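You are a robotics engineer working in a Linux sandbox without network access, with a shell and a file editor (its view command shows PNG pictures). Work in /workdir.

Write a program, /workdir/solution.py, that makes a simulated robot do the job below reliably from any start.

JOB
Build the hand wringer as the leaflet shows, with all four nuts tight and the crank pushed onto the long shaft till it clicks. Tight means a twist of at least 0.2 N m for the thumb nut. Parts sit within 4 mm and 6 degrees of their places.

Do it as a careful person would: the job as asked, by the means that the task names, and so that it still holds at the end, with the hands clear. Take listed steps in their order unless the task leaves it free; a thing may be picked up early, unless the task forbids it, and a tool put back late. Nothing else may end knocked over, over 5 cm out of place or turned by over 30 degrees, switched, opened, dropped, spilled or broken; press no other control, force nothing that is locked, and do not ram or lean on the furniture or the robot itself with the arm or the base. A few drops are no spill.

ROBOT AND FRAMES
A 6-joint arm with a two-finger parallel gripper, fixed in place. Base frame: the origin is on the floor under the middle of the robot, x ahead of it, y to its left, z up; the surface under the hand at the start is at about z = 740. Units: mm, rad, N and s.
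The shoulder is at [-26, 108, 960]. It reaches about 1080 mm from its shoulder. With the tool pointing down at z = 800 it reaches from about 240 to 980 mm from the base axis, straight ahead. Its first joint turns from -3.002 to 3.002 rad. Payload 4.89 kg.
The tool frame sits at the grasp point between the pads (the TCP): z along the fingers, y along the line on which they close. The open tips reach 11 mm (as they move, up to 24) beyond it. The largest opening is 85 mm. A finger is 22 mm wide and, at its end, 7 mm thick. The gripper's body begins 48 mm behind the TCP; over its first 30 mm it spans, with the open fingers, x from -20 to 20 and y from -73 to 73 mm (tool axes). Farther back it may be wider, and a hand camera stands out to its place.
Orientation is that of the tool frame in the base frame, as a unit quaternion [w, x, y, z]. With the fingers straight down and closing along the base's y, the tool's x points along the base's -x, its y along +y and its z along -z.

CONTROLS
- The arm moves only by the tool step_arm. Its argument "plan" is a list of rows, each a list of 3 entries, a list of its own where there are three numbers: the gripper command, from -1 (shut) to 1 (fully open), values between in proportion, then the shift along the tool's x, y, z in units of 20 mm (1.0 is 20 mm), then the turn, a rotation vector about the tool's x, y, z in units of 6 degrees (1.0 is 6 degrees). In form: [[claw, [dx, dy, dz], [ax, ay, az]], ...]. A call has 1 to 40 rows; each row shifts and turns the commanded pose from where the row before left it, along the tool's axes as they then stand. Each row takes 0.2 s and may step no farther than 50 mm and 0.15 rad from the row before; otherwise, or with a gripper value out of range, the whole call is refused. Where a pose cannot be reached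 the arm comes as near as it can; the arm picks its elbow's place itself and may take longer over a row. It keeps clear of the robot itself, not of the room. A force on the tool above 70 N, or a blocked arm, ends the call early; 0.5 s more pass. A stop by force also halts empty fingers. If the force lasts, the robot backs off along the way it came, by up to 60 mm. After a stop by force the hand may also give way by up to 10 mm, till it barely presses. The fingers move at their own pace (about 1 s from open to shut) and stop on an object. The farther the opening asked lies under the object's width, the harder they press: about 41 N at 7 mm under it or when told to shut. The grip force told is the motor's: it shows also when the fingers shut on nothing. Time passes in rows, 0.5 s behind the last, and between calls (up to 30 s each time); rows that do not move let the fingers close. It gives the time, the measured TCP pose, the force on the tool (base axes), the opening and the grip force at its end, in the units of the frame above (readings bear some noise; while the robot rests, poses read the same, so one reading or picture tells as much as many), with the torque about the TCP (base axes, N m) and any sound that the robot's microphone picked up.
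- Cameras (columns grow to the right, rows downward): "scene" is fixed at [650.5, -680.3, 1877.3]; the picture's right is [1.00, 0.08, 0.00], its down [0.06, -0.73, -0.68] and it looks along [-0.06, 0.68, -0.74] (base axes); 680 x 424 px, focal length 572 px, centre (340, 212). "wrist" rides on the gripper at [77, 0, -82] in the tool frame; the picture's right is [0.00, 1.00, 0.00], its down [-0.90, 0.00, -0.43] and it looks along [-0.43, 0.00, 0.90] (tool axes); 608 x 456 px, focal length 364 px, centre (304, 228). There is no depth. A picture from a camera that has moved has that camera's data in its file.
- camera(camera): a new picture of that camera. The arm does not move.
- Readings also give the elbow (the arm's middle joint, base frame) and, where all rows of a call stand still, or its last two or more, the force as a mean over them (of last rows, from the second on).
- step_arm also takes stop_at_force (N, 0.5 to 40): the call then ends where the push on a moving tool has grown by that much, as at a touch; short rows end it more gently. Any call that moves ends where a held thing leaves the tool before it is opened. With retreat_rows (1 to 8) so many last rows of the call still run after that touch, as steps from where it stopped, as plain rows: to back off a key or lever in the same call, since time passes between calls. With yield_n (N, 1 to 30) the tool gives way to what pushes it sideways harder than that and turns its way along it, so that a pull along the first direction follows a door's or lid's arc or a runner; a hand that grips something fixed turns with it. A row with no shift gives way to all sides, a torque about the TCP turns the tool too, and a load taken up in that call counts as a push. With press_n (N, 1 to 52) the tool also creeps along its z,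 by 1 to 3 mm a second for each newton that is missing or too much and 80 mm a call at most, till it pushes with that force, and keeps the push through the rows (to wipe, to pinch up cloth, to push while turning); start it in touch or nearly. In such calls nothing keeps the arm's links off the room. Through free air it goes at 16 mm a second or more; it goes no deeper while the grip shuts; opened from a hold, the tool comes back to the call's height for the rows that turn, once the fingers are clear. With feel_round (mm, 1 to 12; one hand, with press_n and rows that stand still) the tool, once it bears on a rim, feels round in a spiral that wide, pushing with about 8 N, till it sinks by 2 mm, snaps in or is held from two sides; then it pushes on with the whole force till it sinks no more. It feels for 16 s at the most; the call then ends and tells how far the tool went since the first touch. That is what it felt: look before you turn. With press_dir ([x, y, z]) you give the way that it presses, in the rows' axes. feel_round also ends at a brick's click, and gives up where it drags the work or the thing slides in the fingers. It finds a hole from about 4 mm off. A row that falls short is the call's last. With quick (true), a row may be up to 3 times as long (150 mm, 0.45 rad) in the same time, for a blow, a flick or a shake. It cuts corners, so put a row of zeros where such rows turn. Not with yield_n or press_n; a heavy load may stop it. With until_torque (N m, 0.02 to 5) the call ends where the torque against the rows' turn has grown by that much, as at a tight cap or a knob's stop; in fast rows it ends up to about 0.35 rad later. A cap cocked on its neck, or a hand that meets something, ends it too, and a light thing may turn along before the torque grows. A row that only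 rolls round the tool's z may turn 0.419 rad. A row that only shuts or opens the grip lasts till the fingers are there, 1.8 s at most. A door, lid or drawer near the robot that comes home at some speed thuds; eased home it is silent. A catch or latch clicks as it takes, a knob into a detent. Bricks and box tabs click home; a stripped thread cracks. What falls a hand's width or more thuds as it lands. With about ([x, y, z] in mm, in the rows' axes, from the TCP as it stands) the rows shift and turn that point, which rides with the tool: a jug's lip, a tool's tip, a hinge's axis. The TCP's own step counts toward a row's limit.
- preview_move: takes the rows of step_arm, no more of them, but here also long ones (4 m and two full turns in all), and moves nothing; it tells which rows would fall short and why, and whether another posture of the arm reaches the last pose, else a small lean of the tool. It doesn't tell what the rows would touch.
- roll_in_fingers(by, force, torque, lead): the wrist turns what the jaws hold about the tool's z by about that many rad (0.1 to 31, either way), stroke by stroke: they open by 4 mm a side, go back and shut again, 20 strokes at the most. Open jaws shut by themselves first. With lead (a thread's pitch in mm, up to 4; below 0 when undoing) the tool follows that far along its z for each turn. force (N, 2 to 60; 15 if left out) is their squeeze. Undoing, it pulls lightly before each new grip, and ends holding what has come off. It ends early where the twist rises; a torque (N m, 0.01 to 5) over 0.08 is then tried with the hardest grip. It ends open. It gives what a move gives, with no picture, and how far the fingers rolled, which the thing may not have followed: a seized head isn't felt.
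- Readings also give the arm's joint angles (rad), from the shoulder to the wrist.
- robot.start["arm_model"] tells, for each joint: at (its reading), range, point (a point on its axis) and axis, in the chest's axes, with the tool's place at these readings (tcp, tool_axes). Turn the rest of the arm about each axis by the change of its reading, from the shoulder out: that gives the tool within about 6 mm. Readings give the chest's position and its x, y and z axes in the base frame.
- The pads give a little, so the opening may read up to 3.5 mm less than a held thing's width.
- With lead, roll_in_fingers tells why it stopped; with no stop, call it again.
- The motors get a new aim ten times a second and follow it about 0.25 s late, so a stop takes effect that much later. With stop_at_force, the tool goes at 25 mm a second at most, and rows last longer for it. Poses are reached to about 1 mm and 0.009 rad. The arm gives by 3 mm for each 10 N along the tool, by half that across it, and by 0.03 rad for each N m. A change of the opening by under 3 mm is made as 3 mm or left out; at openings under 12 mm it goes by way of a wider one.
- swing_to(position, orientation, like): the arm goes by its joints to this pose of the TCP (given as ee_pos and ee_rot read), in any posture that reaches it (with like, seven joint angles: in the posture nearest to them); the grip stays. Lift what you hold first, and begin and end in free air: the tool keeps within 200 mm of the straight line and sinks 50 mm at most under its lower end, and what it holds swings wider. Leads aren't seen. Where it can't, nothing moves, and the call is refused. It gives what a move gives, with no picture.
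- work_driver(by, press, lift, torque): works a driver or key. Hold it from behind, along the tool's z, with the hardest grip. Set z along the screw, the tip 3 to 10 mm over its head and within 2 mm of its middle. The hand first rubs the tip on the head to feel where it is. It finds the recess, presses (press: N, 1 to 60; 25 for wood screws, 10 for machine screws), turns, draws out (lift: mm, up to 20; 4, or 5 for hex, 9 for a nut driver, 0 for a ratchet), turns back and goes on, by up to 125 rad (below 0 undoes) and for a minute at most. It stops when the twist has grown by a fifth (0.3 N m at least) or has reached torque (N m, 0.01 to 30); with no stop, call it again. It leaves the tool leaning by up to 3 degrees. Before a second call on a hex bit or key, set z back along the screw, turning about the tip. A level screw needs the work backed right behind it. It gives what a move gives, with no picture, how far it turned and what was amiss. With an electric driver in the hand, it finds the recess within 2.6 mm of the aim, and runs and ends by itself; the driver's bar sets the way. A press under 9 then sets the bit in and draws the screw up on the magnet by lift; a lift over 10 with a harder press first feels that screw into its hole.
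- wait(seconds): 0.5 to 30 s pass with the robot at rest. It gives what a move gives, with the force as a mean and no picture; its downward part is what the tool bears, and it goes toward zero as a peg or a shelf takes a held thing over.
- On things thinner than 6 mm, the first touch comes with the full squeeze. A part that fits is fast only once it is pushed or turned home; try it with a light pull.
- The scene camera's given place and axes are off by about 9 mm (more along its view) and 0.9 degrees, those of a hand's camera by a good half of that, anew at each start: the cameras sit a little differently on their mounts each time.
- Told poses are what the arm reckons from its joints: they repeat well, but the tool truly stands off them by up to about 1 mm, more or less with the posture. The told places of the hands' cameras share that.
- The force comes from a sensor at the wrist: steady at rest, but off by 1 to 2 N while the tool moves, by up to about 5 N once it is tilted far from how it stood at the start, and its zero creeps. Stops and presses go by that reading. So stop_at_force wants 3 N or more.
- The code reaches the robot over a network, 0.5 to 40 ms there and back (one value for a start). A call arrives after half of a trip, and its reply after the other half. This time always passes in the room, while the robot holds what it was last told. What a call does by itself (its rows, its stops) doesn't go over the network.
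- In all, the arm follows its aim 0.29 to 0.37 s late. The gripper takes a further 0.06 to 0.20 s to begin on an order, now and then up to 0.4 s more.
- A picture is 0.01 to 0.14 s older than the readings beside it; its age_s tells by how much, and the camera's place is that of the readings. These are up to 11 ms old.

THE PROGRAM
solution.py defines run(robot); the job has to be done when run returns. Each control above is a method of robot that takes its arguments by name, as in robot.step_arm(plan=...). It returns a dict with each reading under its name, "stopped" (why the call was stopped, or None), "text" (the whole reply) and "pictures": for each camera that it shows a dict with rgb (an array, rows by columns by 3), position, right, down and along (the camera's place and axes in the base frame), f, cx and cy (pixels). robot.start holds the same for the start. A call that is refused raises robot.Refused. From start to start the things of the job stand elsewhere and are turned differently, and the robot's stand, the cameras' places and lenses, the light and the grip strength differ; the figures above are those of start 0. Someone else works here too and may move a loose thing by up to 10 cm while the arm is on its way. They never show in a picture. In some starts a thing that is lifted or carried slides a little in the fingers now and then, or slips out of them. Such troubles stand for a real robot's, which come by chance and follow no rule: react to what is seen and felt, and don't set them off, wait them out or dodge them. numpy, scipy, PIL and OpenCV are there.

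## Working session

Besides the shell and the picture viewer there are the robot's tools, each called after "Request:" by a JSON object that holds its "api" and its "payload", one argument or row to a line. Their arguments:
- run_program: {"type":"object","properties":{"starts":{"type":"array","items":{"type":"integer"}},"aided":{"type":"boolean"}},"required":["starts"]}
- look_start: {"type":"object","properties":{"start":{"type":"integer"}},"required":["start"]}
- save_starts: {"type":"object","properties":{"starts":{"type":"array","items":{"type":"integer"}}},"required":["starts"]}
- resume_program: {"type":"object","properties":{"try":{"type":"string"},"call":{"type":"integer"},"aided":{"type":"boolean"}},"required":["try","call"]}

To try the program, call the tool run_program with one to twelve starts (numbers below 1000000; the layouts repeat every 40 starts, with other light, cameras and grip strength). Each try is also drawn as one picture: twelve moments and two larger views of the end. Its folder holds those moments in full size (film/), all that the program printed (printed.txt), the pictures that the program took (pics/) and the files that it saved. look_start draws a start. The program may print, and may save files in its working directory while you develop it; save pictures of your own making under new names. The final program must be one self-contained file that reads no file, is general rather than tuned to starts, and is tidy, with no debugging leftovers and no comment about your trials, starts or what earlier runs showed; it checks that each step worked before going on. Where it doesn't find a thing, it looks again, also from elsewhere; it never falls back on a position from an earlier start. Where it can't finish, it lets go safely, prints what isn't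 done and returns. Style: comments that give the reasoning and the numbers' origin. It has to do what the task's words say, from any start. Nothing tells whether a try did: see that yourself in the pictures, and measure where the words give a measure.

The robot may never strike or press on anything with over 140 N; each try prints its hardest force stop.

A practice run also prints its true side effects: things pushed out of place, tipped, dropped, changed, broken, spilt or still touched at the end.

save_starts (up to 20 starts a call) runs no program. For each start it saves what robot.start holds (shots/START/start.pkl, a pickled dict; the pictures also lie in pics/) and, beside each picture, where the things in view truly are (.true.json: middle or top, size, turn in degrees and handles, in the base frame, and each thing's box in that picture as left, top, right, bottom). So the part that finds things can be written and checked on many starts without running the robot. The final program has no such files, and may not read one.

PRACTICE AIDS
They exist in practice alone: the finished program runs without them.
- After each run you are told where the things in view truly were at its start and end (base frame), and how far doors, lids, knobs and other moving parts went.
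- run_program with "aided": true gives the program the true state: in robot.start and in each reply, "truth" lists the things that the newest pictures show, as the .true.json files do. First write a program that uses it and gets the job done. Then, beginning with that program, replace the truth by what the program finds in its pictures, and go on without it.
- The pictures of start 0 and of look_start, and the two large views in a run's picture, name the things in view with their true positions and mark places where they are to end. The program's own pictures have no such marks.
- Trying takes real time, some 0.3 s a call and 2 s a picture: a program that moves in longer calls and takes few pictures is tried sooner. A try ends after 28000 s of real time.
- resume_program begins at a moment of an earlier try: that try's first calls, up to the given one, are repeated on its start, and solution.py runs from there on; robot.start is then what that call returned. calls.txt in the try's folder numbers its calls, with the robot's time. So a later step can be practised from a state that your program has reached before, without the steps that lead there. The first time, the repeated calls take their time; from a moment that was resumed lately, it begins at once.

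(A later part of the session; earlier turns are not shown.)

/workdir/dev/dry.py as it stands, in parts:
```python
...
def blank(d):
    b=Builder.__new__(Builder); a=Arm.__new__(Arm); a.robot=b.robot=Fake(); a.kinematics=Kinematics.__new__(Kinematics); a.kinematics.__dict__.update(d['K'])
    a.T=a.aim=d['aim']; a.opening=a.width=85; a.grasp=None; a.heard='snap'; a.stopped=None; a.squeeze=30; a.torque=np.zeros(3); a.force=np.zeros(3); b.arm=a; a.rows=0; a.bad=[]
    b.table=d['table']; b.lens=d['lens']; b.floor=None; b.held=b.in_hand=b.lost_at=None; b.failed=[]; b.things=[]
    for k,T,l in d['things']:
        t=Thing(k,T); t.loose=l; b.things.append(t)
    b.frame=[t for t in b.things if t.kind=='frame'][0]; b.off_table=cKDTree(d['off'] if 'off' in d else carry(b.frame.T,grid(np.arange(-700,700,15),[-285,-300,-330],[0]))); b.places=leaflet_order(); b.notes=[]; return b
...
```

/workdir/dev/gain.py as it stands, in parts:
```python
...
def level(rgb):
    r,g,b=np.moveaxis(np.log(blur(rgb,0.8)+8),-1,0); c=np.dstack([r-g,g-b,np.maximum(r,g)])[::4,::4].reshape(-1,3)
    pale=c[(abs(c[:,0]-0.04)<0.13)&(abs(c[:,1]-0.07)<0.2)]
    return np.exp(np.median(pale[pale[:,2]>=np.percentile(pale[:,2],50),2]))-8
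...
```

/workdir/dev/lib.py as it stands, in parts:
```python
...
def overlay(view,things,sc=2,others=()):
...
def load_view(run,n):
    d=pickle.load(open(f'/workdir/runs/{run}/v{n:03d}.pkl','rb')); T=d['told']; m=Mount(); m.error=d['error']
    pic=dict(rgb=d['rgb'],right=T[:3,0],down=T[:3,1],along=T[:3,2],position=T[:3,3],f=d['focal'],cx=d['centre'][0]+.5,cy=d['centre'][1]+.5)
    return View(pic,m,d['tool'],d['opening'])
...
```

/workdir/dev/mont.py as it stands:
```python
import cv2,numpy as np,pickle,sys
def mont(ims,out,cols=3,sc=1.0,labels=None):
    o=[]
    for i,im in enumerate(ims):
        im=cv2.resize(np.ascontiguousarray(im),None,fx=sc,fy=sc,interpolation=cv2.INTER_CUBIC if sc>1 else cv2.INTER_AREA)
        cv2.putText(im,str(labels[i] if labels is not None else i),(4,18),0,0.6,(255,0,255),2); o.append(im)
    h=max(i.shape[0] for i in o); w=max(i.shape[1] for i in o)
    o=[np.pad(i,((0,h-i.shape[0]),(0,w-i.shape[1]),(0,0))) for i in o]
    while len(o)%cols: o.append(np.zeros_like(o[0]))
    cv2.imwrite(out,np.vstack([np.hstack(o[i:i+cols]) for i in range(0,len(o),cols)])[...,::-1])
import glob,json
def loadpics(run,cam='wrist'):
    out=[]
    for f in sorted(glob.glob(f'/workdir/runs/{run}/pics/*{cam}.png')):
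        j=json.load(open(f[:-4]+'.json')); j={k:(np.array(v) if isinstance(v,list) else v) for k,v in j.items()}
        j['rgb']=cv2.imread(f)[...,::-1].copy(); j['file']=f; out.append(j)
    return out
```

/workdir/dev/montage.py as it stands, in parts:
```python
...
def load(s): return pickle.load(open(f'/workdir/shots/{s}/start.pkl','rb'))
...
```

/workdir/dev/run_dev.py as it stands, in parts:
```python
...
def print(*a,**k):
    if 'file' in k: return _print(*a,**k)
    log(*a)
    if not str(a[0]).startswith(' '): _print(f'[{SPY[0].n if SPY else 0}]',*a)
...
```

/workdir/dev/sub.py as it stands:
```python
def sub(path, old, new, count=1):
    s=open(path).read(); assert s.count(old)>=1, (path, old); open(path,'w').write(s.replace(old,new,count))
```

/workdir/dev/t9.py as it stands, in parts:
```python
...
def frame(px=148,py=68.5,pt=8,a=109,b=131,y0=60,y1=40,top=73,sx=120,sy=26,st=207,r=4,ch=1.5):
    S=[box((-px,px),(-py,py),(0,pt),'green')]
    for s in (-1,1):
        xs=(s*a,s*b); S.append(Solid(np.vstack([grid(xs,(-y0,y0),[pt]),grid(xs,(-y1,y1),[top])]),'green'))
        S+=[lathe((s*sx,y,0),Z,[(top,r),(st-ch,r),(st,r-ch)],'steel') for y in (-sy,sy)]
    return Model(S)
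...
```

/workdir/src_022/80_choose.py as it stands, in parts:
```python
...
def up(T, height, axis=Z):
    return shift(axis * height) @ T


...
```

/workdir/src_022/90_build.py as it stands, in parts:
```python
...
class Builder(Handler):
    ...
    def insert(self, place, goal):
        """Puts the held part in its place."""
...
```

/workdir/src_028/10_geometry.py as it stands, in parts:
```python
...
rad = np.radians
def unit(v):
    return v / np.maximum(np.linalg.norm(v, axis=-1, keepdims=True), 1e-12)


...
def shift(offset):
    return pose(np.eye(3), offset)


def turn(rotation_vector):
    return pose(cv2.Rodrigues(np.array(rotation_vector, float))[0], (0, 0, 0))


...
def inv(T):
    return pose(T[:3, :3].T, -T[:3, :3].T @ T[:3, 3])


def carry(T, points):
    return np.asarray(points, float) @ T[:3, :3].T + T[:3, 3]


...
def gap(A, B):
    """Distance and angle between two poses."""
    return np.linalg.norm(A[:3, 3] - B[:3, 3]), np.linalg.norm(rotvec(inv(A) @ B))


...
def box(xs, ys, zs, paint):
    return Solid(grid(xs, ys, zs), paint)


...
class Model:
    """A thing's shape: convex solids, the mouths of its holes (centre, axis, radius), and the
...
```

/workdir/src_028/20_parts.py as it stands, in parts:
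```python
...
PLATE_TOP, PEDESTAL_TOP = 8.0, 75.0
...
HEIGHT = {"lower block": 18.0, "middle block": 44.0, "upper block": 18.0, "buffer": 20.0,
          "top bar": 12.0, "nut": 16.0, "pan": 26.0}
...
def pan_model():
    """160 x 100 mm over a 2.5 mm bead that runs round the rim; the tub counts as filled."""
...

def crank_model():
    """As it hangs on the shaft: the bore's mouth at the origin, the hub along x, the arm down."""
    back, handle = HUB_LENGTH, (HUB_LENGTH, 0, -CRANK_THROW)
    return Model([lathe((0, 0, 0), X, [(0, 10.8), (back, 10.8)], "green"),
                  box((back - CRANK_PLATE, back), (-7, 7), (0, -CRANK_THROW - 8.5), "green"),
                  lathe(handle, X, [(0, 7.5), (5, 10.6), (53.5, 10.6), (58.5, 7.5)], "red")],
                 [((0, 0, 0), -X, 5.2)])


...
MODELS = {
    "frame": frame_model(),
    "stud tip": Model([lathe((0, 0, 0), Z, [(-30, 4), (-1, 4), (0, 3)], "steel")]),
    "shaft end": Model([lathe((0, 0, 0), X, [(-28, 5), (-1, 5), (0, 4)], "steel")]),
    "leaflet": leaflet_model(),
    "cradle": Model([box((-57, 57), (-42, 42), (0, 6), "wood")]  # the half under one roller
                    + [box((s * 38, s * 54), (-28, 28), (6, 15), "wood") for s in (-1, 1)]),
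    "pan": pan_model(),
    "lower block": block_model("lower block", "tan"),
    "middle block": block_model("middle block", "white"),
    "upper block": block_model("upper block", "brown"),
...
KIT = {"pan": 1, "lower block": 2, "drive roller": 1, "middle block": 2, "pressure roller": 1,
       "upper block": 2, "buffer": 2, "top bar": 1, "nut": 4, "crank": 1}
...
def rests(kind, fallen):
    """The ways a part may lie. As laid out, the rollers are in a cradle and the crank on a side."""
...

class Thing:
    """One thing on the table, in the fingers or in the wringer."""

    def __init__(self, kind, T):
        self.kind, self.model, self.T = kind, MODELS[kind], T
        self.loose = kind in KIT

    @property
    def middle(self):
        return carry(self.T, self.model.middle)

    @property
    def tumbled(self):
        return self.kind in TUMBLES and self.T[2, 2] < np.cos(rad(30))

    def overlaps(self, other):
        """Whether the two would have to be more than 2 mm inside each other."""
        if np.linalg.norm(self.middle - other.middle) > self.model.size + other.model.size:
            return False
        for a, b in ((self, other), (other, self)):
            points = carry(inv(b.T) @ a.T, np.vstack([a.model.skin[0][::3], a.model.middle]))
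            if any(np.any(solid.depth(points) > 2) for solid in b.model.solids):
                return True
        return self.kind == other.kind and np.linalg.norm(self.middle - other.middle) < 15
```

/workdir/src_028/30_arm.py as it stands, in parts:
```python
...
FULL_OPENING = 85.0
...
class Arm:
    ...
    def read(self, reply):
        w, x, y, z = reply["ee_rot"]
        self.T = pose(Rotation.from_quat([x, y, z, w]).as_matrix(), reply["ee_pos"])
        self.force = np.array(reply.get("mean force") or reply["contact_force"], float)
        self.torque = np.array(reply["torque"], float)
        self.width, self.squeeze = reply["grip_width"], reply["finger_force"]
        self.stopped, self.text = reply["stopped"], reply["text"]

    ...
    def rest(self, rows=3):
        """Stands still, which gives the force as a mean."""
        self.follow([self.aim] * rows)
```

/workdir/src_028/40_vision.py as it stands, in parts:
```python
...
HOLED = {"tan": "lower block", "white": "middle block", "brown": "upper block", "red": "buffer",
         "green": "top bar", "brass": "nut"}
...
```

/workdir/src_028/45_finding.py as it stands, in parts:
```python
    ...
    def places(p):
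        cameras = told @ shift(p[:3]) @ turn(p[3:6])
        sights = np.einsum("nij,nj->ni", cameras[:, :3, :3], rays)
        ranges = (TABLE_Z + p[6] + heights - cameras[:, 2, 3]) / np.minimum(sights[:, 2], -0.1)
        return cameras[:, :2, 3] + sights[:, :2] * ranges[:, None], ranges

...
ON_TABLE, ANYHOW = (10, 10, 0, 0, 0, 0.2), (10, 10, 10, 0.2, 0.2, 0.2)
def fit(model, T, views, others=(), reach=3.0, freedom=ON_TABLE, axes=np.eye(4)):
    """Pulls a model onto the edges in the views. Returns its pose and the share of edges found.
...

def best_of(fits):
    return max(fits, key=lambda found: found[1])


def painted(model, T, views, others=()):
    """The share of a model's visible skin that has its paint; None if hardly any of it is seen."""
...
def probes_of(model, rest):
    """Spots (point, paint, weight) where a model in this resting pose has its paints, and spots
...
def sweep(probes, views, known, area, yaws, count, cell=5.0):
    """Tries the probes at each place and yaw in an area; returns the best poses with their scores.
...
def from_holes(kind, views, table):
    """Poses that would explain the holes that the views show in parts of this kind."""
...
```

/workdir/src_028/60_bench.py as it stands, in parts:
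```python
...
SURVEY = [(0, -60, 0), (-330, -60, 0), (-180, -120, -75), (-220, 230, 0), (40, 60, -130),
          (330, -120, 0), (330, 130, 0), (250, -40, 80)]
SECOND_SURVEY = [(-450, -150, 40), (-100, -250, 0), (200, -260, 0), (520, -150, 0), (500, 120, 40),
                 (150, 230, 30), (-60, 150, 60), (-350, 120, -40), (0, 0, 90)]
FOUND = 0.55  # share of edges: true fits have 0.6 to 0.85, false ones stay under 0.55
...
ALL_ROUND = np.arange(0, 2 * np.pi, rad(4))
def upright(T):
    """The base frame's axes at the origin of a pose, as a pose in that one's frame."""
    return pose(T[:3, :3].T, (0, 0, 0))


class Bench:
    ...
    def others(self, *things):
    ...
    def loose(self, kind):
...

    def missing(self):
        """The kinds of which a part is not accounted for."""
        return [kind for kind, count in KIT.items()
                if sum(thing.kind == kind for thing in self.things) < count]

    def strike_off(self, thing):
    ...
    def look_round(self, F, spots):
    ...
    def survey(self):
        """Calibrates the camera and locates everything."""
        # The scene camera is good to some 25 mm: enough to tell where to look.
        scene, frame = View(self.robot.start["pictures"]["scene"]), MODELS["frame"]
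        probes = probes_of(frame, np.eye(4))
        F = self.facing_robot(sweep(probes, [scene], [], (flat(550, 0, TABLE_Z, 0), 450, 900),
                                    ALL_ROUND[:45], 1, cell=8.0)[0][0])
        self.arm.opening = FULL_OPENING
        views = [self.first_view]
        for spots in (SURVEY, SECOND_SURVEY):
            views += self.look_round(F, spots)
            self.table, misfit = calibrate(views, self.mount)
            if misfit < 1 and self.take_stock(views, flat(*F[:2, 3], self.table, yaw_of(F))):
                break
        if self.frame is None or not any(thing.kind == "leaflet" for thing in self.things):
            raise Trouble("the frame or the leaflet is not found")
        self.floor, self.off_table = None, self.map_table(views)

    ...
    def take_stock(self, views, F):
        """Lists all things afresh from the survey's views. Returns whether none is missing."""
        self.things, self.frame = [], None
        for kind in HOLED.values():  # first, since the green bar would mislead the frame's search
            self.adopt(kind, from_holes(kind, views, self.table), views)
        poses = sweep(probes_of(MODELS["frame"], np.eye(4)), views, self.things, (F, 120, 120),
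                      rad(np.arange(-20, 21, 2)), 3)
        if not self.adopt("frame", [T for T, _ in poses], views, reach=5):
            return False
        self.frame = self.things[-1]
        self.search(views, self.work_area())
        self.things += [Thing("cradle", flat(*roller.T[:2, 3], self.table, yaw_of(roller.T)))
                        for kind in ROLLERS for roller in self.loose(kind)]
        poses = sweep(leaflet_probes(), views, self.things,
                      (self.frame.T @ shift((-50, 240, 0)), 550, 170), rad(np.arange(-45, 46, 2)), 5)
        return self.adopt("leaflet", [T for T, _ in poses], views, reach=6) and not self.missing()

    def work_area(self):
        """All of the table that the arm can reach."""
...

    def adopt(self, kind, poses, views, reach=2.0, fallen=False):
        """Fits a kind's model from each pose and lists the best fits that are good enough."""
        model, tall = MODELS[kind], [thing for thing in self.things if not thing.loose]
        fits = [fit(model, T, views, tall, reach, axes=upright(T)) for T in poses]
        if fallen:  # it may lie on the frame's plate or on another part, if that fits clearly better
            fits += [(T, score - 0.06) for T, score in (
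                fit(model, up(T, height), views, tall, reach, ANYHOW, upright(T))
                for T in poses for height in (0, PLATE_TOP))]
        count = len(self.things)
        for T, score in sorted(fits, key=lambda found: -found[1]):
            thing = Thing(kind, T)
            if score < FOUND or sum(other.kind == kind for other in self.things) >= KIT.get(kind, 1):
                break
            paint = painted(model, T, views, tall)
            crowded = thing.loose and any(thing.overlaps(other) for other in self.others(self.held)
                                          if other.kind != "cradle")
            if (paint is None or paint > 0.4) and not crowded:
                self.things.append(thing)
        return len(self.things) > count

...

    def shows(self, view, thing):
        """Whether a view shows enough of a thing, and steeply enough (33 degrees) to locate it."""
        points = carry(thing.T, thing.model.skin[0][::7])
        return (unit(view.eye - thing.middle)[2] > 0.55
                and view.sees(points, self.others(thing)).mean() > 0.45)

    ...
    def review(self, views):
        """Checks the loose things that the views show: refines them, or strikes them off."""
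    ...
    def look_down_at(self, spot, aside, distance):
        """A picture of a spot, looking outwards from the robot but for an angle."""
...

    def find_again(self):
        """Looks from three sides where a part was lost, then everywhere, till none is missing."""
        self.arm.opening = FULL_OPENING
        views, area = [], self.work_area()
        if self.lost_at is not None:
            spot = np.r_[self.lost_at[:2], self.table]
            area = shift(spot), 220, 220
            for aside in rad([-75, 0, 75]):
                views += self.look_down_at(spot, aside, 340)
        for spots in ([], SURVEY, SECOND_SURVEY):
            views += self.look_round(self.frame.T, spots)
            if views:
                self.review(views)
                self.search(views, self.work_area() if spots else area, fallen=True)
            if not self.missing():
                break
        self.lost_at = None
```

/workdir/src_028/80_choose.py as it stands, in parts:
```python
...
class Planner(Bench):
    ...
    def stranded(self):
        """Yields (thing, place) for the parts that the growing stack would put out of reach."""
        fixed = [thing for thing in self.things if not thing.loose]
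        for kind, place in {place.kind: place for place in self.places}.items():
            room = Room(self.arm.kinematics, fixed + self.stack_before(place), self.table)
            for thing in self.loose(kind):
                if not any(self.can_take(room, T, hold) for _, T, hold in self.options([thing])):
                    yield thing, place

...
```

```bash
cd /workdir && sed -n '/^#142 /,$p' runs/028_start121/log.txt | cut -c1-200 | head -70; ls runs/028_start136 | head -80 | tr '\n' ' '
```

```text
#142 t362 step 25  [ 697.4 -335.8 1011.4] F [ 0.3  0.1 -0.1] M [-0.02  0.04 -0.02] w 34.3 0.1 heard: thud err [-0.  -0.   0.6] [ 0.2 -0.2 -0.1]
DROP middle block [-56.  96. 215.]
Trying again, since it was dropped.
#143 t364 step 7 {'stop_at_force': 10} [ 697.3 -335.7 1051.2] F [ 0.3  0.1 -0.2] M [-0.04  0.08  0.01] w 34.3 0.0  err [-0.1  0.1  0.3] [ 0.2 -0.2 -0.1]
===== left middle block
#144 t368 step 14  [ 704.1 -309.4  975.5] F [0.9 0.6 0.4] M [-0.14  0.09  0.02] w 85.1 0.0  err [ 0.1 -0.4  0.4] [ 0.1 -0.1 -0.1]
#145 camera 30
#146 t372 step 16  [ 673.9 -322.8  975. ] F [ 1.3  0.  -0.1] M [-0.02  0.19  0.  ] w 85.1 0.1  err [ 0.  0. -0.] [0.1 0.1 0.1]
#147 camera 31
#148 t376 step 16  [ 679.6 -355.8  975.3] F [ 0.4 -0.3  0.2] M [ 0.06  0.05 -0.02] w 85.1 0.1  err [ 0.1 -0.2  0.2] [ 0.1 -0.1 -0.2]
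#149 camera 32
      fit 31 ['buffer'] 0.81 d [0.5  0.35 0.1 ] [0. 0. 0.]
      fit 30 ['nut'] 0.77 d [ 0.21 -0.55  0.04] [0. 0. 0.]
looked for ['middle block'] pics 30 32 found [('middle block', [-2.0, 95.0, 14.0], 86)] missing []
  TAKE middle block [ -95. -173.    0.] lean 0 across [0. 1. 0.] cost 0.0
#150 t383 step 13  [ 536.2 -118.   862.5] F [ 0.6 -0.1  0.3] M [0.04 0.12 0.02] w 36.1 0.0  err [ 0.6 -0.4  0.4] [-0.2  0.1  0.2]
#151 camera 33
      fit 33 ['middle block'] 0.81 d [-0.41 -0.34 -0.  ] [ 0.   -0.   -0.01]
#152 t384 step 2  [ 536.3 -117.   862.4] F [ 0.9 -0.1  0.1] M [0.01 0.1  0.01] w 36.1 0.1  err [0.2 0.4 0.4] [-0.2  0.1  0.2]
#153 t389 step 18 {'stop_at_force': 8} [ 536.9 -117.3  787. ] F [0.3 0.4 0.2] M [-0.1   0.08  0.  ] w 36.1 0.1  err [0.6 0.1 0.1] [-0.2  0.1  0.2]
#154 t390 step 1  [ 536.9 -117.3  787. ] F [0.3 0.4 0.4] M [-0.05  0.03  0.  ] w 20.0 27.5  err [0.5 0.1 0.1] [-0.1  0.1  0.2]
#155 t392 step 3  [ 536.9 -117.3  787. ] F [0.3 0.4 0.4] M [-0.09  0.06  0.  ] w 20.0 27.7  err [0.4 0.1 0.1] [-0.1  0.1  0.2]
#156 t394 step 8  [ 536.1 -117.7  821.4] F [ 0.1 -0.1 -1. ] M [ 0.04 -0.01 -0.02] w 20.0 27.6  err [ 0.1 -0.1 -0.4] [-0.1  0.1  0.1]
#157 t403 step 38  [ 697.3 -246.  1010.5] F [ 0.7 -0.1 -0.6] M [0.03 0.08 0.02] w 20.0 27.7  err [-0.3 -0.2 -0.3] [ 0.2 -0.1 -0.1]
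#158 camera 34
      fit 34 ['middle block'] 0.78 d [-0.18 -0.38 -0.31] [-0.14 -0.04 -0.18]
      fit 34 ['middle block'] 0.78 d [-0.17 -0.38 -0.33] [-0.14 -0.04 -0.18]
   MEASURE middle block [-0.2 -0.4 -0.3] [-0.1 -0.  -0.2] 0.82
      fit 34 ['stud tip'] 0.65 d [0.17 0.08 0.  ] [0. 0. 0.]
#159 t406 step 14  [ 675.3 -223.3 1010.4] F [ 0.4 -0.1 -0.3] M [-0.03  0.03  0.03] w 20.0 27.1  err [-0.3 -0.3 -0.2] [-0.   0.2  0.1]
#160 t408 step 5 {'stop_at_force': 10} [ 675.8 -222.9  998. ] F [ 0.1 -0.1 -0.3] M [-0.01 -0.01  0.02] w 20.0 27.6  err [ 0.1 -0.   0.3] [-0.   0.2  0.1]
#161 t411 step 10 {'stop_at_force': 7} [ 675.5 -222.9  990.4] F [ 0.2  0.1 -0.5] M [-0.02  0.01  0.01] w 20.0 27.7  err [-0.1 -0.  -0.2] [-0.   0.2  0.1]
#162 t412 step 5 {'stop_at_force': 10} [ 675.6 -223.   977. ] F [ 0.8 -0.1 -0.3] M [0.01 0.06 0.03] w 20.0 27.9  err [-0.  -0.1  0.3] [-0.   0.2  0.1]
#163 t415 step 10 {'stop_at_force': 7} [ 675.5 -222.9  969.7] F [ 0.4 -0.5 -0.3] M [0.03 0.04 0.  ] w 20.0 28.4  err [-0.1 -0.   0. ] [-0.   0.2  0.1]
#164 t420 step 19 {'stop_at_force': 10} [ 675.  -222.9  888. ] F [ 0.2 -0.  -0.3] M [0.01 0.04 0.01] w 20.0 28.0  err [-0.5  0.   0.3] [-0.3 -0.1  0.1]
#165 t423 step 14 {'stop_at_force': 7} [ 675.4 -223.1  880.1] F [-1.   0.5  6.1] M [0.05 0.09 0.01] w 20.0 27.9  err [-0.2 -0.2  3.4] [ 0.1 -0.2  0.1]
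#166 t425 step 1  [ 675.3 -223.   880.1] F [0.2 0.2 0. ] M [-0.07  0.02  0.01] w 30.4 0.1  err [0. 0. 0.] [0. 0. 0.]
#167 t426 step 2  [ 675.3 -223.   880.1] F [ 0.2  0.2 -0.1] M [-0.04  0.    0.01] w 30.4 0.2  err [0. 0. 0.] [0. 0. 0.]
#168 t429 step 14  [ 675.4 -223.  1012.8] F [ 0.2 -0.1 -0.4] M [0.03 0.05 0.  ] w 30.4 0.1  err [-0.  -0.1 -1.7] [-0.  -0.1  0.1]
#169 camera 35
      fit 35 ['middle block'] 0.84 d [ 1.19 -0.52 -2.23] [-0.14  0.47  0.  ]
   check left middle block [-1.2  0.5  2.2] [ 0.4  0.2 -0. ] 0.84 views 1
STATE state5.pkl after call 169
===== right middle block
Trying again, since no hold on the middle block is in reach.
===== right middle block
Trying again, since no hold on the middle block is in reach.
===== right middle block
Trying again, since no hold on the middle block is in reach.
===== right middle block
Trying again, since no hold on the middle block is in reach.
===== right middle block
Stopping, since no hold on the middle block is in reach.
#170 t436 step 6  [ 675.3 -223.1 1046.8] F [ 0.6  0.2 -0.4] M [-0.05  0.06 -0.01] w 30.4 0.0  err [-0.1 -0.1 -1.3] [-0. -0.  0.]
Not done: the right middle block is not in its place; the pressure roller is not in its place; the left upper block is not in its place; the right upper block is not in its place; the left buffer is n
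calls.txt film film.png fit010.jpg fit011.jpg fit012.jpg fit015.jpg fit016.jpg fit017.jpg fit018.jpg fit019.jpg fit020.jpg fit021.jpg fit040.jpg fit041.jpg fit042.jpg log.txt pics printed.txt solution.py state0.pkl state1.pkl state2.pkl v001.pkl v002.pkl v003.pkl v004.pkl v005.pkl v006.pkl v007.pkl v008.pkl v009.pkl v010.pkl v011.pkl v012.pkl v013.pkl v014.pkl v015.pkl v016.pkl v017.pkl v018.pkl v019.pkl v020.pkl v021.pkl v022.pkl v023.pkl v024.pkl v025.pkl v026.pkl v027.pkl v028.pkl v029.pkl v030.pkl v031.pkl v032.pkl v033.pkl v034.pkl v035.pkl v036.pkl v037.pkl v038.pkl v039.pkl v040.pkl v041.pkl v042.pkl v043.pkl v044.pkl v045.pkl v046.pkl v047.pkl v048.pkl v049.pkl v050.pkl v051.pkl v052.pkl v053.pkl v054.pkl v055.pkl v056.pkl v057.pkl 
```

```bash
cd /workdir/dev && export OMP_NUM_THREADS=1 OPENBLAS_NUM_THREADS=1 && python - <<'E'
from lib import *
ims=[]
for r,ns in (('028_start121',(30,31,32)),('028_start133',(23,24,25)),('028_start136',(20,21,22)),('028_start130',(12,13,14))):
    for n in ns: ims.append(load_view(r,n).rgb)
mont(ims,'/workdir/view/a.png',3)
E
```

```text
(no output)
```

View /workdir/view/a.png

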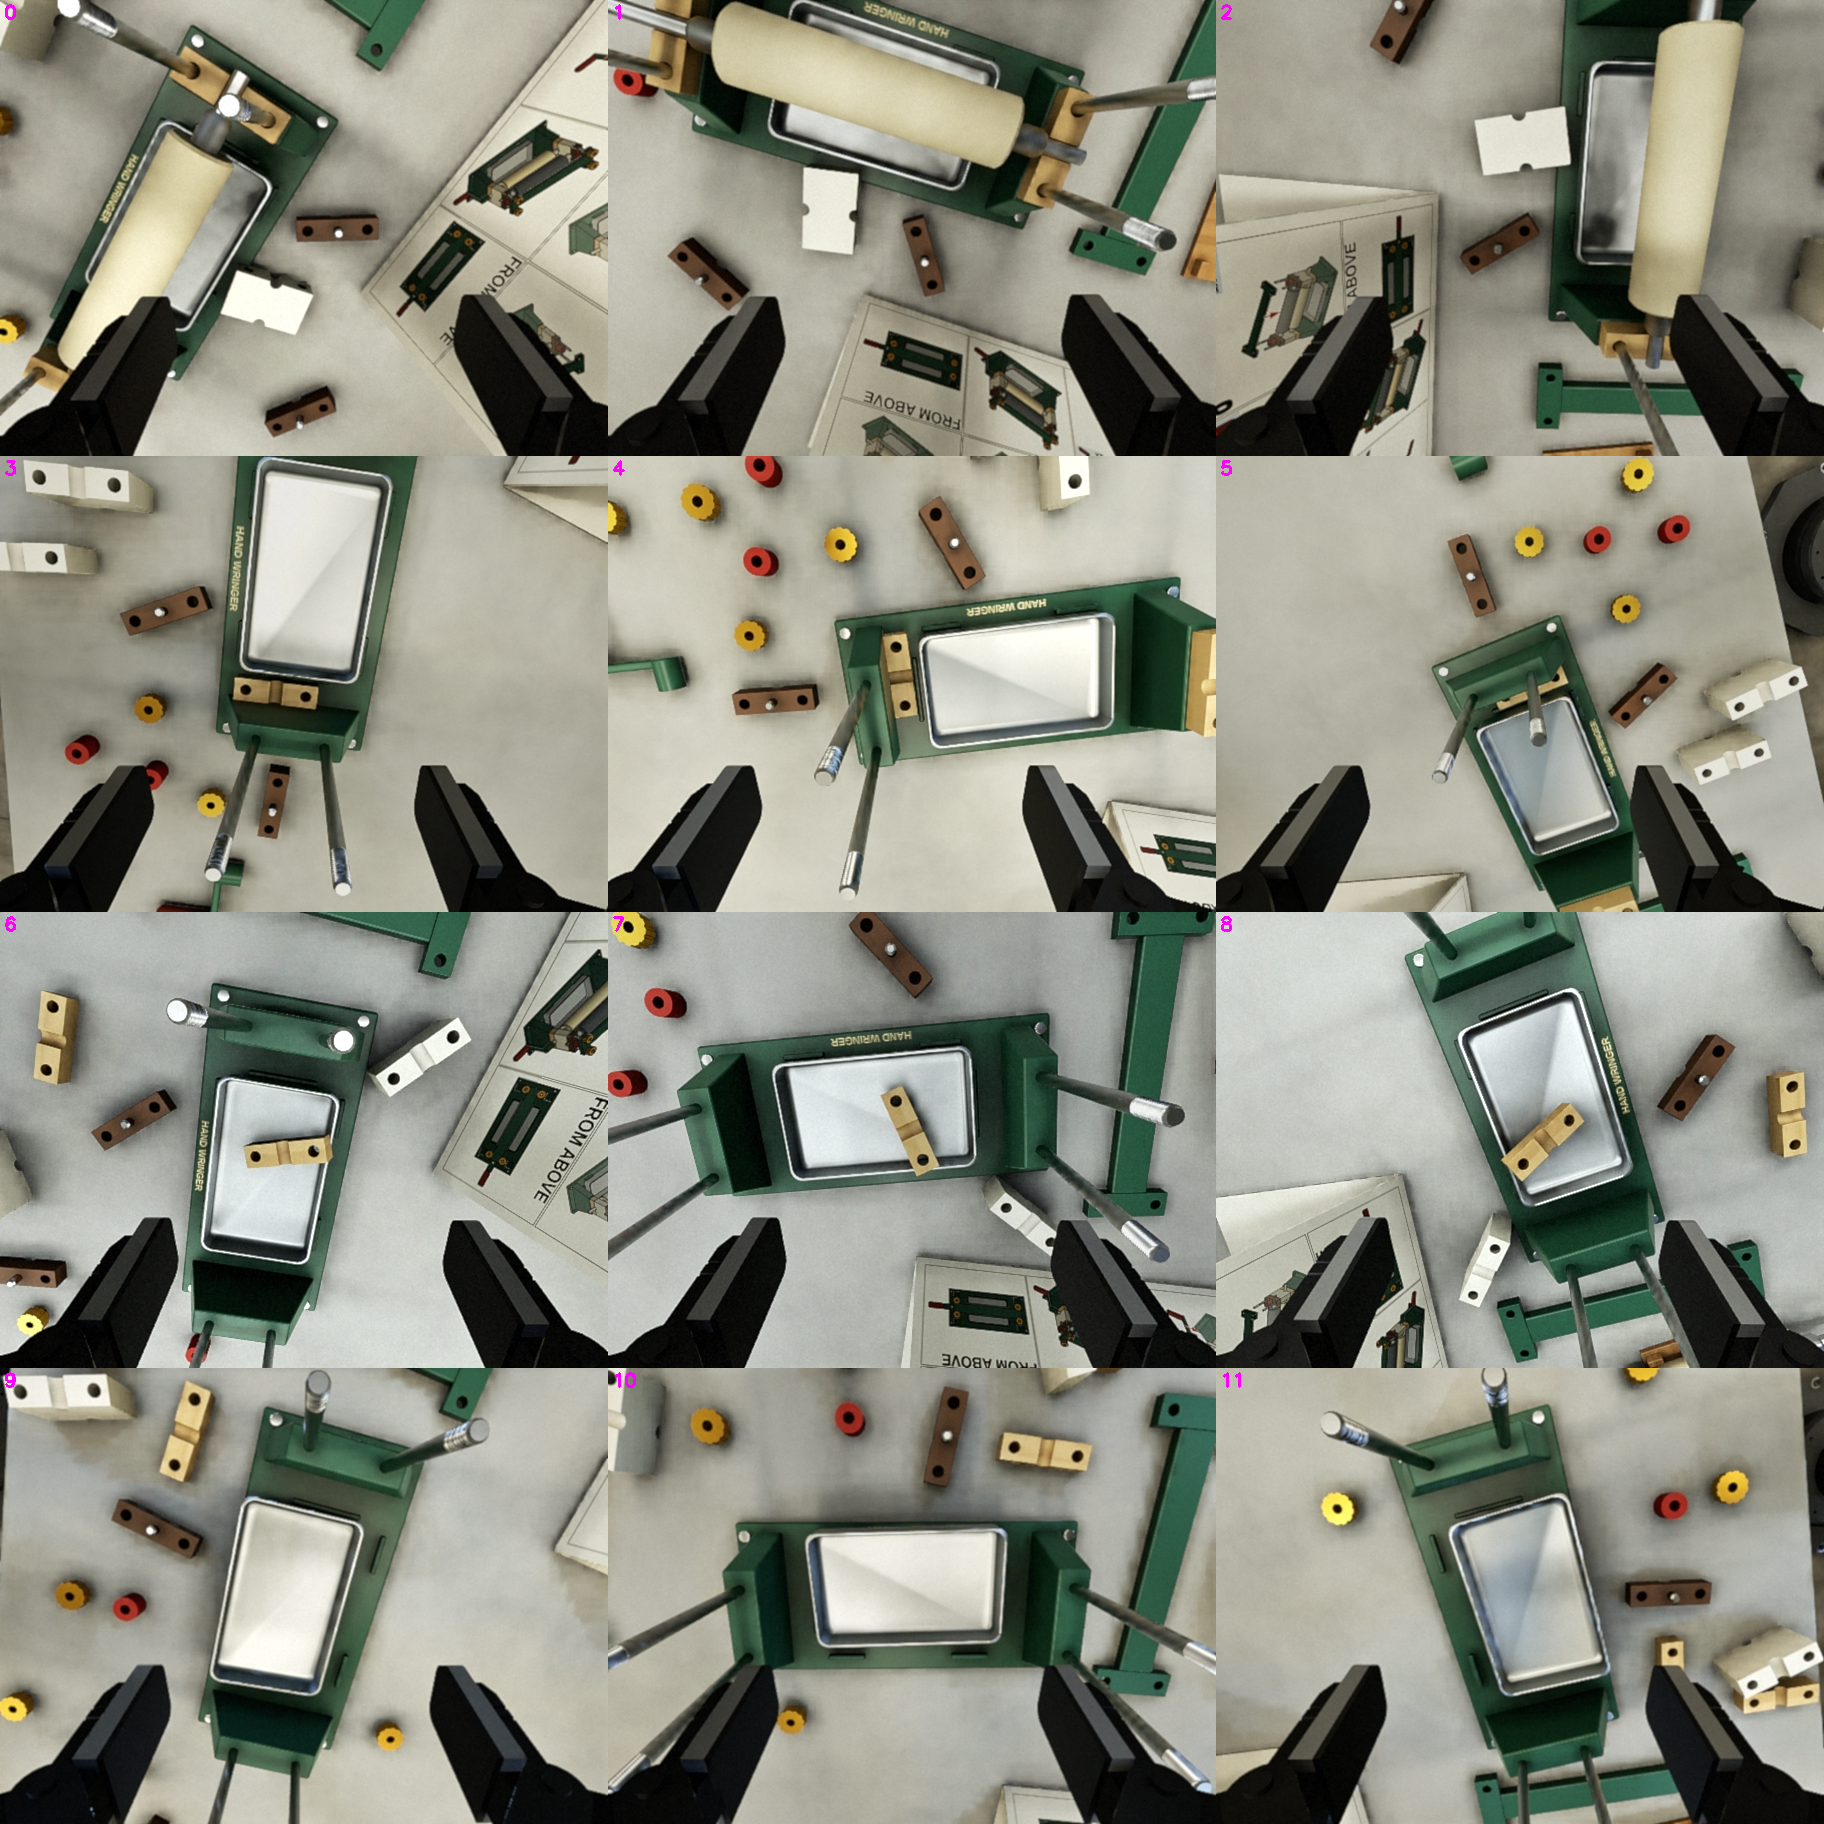

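```bash
cd /workdir && python - <<'E'
import sys; sys.path.insert(0,'dev')
from sub import sub
# --- parts
sub('src/20_parts.py','''def crank_model():''','''def open_pan_model():
    """The pan as a floor and four walls, for when other parts may have fallen into it."""
    zs = (0, HEIGHT["pan"])
    return Model([box((-78, 78), (-48, 48), (0, 1), "steel")]
                 + [box((s * 77.5, s * 80), (-48, 48), zs, "steel") for s in (-1, 1)]
                 + [box((-78, 78), (s * 47.5, s * 50), zs, "steel") for s in (-1, 1)])


def crank_model():''')
sub('src/20_parts.py','''    "pan": pan_model(),
''','''    "pan": pan_model(),
    "open pan": open_pan_model(),
''')
sub('src/20_parts.py','''class Thing:''','''def levelled(kind, T):
    """A part's pose, turned by the least that lets it rest on a level."""
    top = max((T[:3, :3] @ rest[2, :3] for rest in rests(kind, True)), key=lambda top: top[2])
    return turn(unit(np.cross(top, Z)) * np.arccos(min(top[2], 1))) @ T


class Thing:''')
# --- bench
s=open('src/60_bench.py').read()
a=s.index('    def adopt('); b=s.index('    def shows(')
s=s[:a]+'''    def fixed(self):
        return [thing for thing in self.things if not thing.loose]

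    def fits(self, kind, poses, views, reach, freedom=ON_TABLE):
        """(pose, score) of a kind's model, fitted from each pose; the best first."""
        return ranked(fit(MODELS[kind], T, views, self.fixed(), reach, freedom, upright(T))
                      for T in poses)

    def adopt(self, kind, fits, views):
        """Lists the best fits that are good enough. Returns whether there was one."""
        count = len(self.things)
        for T, score in ranked(fits):
            if score < FOUND or self.count(kind) >= KIT.get(kind, 1):
                break
            thing = Thing(kind, T)
            paint = painted(thing.model, T, views, self.fixed())
            crowded = thing.loose and any(thing.overlaps(other) for other in self.others(self.held)
                                          if other.kind != "cradle")
            if (paint is None or paint > 0.4) and not crowded:
                self.things.append(thing)
        return len(self.things) > count

    def traces(self, kind, views, area, fallen, known):
        """Poses in an area at which the views show a part's paints; the clearest first."""
        return [T for T, score in ranked(
            (T @ rest, score) for rest in rests(kind, fallen)
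            for T, score in sweep(probes_of(MODELS[kind], rest), views, known, area, ALL_ROUND, 5))
            if score > 0.25]

    def search(self, views, area, fallen=False):
        """Looks for the missing parts in an area of the views."""
        for kind in self.missing():
            poses = from_holes(kind, views, self.table) if kind in HOLED.values() else []
            poses = [T for T in poses if all(gap(T, thing.T)[0] > 5 for thing in self.things)]
            poses += self.traces(kind, views, area, fallen, self.things)
            fits = self.fits(kind, poses, views, 5)
            if fallen:  # it may lie on the plate or on another part, if that fits clearly better
                poses += [up(T, PLATE_TOP) for T in poses]
                fits += [(T, score - 0.06) for T, score in self.fits(kind, poses, views, 5, ANYHOW)]
            self.adopt(kind, fits, views)

    def suspects(self, kind, views, area):
        """The clearest traces of a part on the bare table, and those with the frame let in."""
        beside = [thing for thing in self.things if thing.kind not in ("frame", "pan")]
        return [T for known in (beside, self.things)
                for T in self.traces(kind, views, area, True, known)[:3]]

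    def search_askew(self, views, area):
        """Looks for missing parts that lean on something or lie in the frame: fits from tilts
        and heights picked at random, then from ever nearer to the best of those."""
        generator = np.random.default_rng(0)
        for kind in self.missing():
            model, poses, fits = MODELS[kind], self.suspects(kind, views, area), []
            for spread in (1.0, 0.6, 0.3):
                starts = []
                for T in poses * 12:
                    middle = carry(T, model.middle)
                    tilt = min(0.3, 20 / model.size) * generator.normal(0, spread, 3) * (1, 1, 0.3)
                    T = shift(middle) @ turn(tilt) @ shift(-middle) @ T
                    sunk = self.table - carry(T, model.corners)[:, 2].min()
                    starts.append(up(T, max(sunk, 0) + abs(generator.normal(0, 10 * spread ** 2))))
                fits = ranked(fits + self.fits(kind, starts, views, 5, ANYHOW))
                poses = [T for T, _ in fits[:3]]
            self.adopt(kind, [(T, score - 0.06) for T, score in fits], views)

'''+s[b:]
a=s.index('    def find_again(')
s=s[:a]+'''    def look_closely(self, spot):
        """Looks for the missing parts round a spot, from three sides."""
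        spot = np.r_[spot[:2], self.table]
        views = [view for aside in rad([-75, 0, 75]) for view in self.look_down_at(spot, aside, 340)]
        if views:
            self.review(views)
            self.search(views, (shift(spot), 220, 220), fallen=True)
            self.search_askew(views, (shift(spot), 220, 220))

    def find_again(self):
        """Looks where a part was lost, then everywhere, till none is missing."""
        self.arm.opening, views, area = FULL_OPENING, [], self.work_area()
        if self.lost_at is not None:
            self.look_closely(self.lost_at)
        for spots in (SURVEY, SECOND_SURVEY):
            if self.missing():
                views += self.look_round(self.frame.T, spots)
                self.review(views)
                self.search(views, area, fallen=True)
            for kind in self.missing():
                for T in self.suspects(kind, views, area)[::3]:
                    if kind in self.missing():
                        self.look_closely(T[:3, 3])
        self.lost_at = None
'''
s=s.replace('''    def missing(self):
        """The kinds of which a part is not accounted for."""
        return [kind for kind, count in KIT.items()
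                if sum(thing.kind == kind for thing in self.things) < count]
''','''    def count(self, kind):
        return sum(thing.kind == kind for thing in self.things)

    def missing(self):
        """The kinds of which a part is not accounted for; last the pan, which has no paint."""
        return sorted((kind for kind in KIT if self.count(kind) < KIT[kind]),
                      key=lambda kind: kind == "pan")
''')
s=s.replace('''            self.adopt(kind, from_holes(kind, views, self.table), views)''','''            self.adopt(kind, self.fits(kind, from_holes(kind, views, self.table), views, 2), views)''')
s=s.replace('''self.adopt("frame", [T for T, _ in poses], views, reach=5)''','''self.adopt("frame", self.fits("frame", [T for T, _ in poses], views, 5), views)''')
s=s.replace('''        return self.adopt("leaflet", [T for T, _ in poses], views, reach=6) and not self.missing()''','''        self.adopt("leaflet", self.fits("leaflet", [T for T, _ in poses], views, 6), views)
        return self.count("leaflet") and not self.missing()''')
s=s.replace('''not any(thing.kind == "leaflet" for thing in self.things)''','''not self.count("leaflet")''')
open('src/60_bench.py','w').write(s)
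sub('src/45_finding.py','''def best_of(fits):
    return max(fits, key=lambda found: found[1])
''','''def ranked(fits):
    return sorted(fits, key=lambda found: -found[1])


def best_of(fits):
    return ranked(fits)[0]
''')
sub('src/80_choose.py','''        fixed = [thing for thing in self.things if not thing.loose]
''','')
sub('src/80_choose.py','fixed + self.stack_before','self.fixed() + self.stack_before')
E
cd dev && export OMP_NUM_THREADS=1 OPENBLAS_NUM_THREADS=1 && cat > askew.py <<'E'
from dry import *
import lib
lib.fit=eval('None')
for f in ('45_finding',): exec(compile(open(f'/workdir/src/{f}.py').read(),f,'exec'),lib.__dict__)
CASES=[('028_start121',5,(30,31,32),'middle block',(-56,96)),('028_start133',2,(23,24,25),'lower block',(96,0)),('028_start136',2,(20,21,22),'lower block',(-30,31)),('028_start130',0,(12,13,14),'pan',(0,0)),('028_start127',0,(10,11,12),'pan',(0,0))]
def case(i):
    r,st,ns,kind,xy=CASES[i]
    b=blank(pickle.load(open(f'/workdir/runs/{r}/state{st}.pkl','rb'))); vs=[load_view(r,n) for n in ns]
    d=pickle.load(open(f'/workdir/runs/{r}/state{st}.pkl','rb'))
    for p,j in zip(b.places,d['places']): p.thing=None if j is None else b.things[j]
    if r.endswith('136'):
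        t=b.places[1].thing; b.things.remove(t); b.places[1].thing=None
        t=[t for t in b.things if t.kind==kind][0]
    else:
        for t in b.loose(kind): b.things.remove(t)
    for t in b.things:
        if t.kind=='pan' and not t.loose: t.model=MODELS['open pan']
    return b,vs,kind,(shift(carry(b.frame.T,(*xy,0))),220,220)
if __name__=='__main__':
    ims=[]; out=[]
    for i in range(len(CASES)):
        b,vs,kind,area=case(i); old=list(b.things); t=time.process_time()
        b.search_askew(vs,area); new=[t for t in b.things if t not in old]
        print(CASES[i][0],[(t.kind,np.round((inv(b.frame.T)@t.T)[:3,3]),round(np.degrees(np.arccos(min(t.T[2,2],1)))),round(lib.fit(t.model,t.T,vs,b.fixed(),1,(0,)*6)[1],2)) for t in new],round(time.process_time()-t,1))
        out.append([(t.kind,t.T) for t in new])
        ims+=[overlay(v,new,1,b.fixed()) for v in vs]
    mont(ims,'/workdir/view/a.png',3); pickle.dump(out,open('askew.pkl','wb'))
E
python askew.py
```

```text
028_start121 [('middle block', array([ 41., 103.,  17.]), 94, np.float64(0.78))] 10.2
028_start133 [('lower block', array([ 97., -17.,  27.]), 179, np.float64(0.78))] 6.8Traceback (most recent call last):
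  File "/workdir/dev/askew.py", line 22, in <module>
    b,vs,kind,area=case(i); old=list(b.things); t=time.process_time()
                   ~~~~^^^
  File "/workdir/dev/askew.py", line 13, in case
    t=[t for t in b.things if t.kind==kind][0]
      ~~~~~~~~~~~~~~~~~~~~~~~~~~~~~~~~~~~~~^^^
IndexError: list index out of range
```

```bash
cd /workdir/dev && export OMP_NUM_THREADS=1 OPENBLAS_NUM_THREADS=1 && sed -i "/t=\[t for t in b.things if t.kind==kind\]\[0\]/d" askew.py && python askew.py
```

```text
028_start121 [('middle block', array([ 41., 103.,  17.]), 94, np.float64(0.78))] 10.1
028_start133 [('lower block', array([ 97., -17.,  27.]), 179, np.float64(0.78))] 6.2
028_start136 [('lower block', array([ -83., -193.,   18.]), 180, np.float64(0.77))] 7.3
028_start130 [('pan', array([  0., -17.,  13.]), 4, np.float64(0.78))] 10.9
028_start127 [('pan', array([-0.,  1.,  9.]), 0, np.float64(0.81))] 9.6
```

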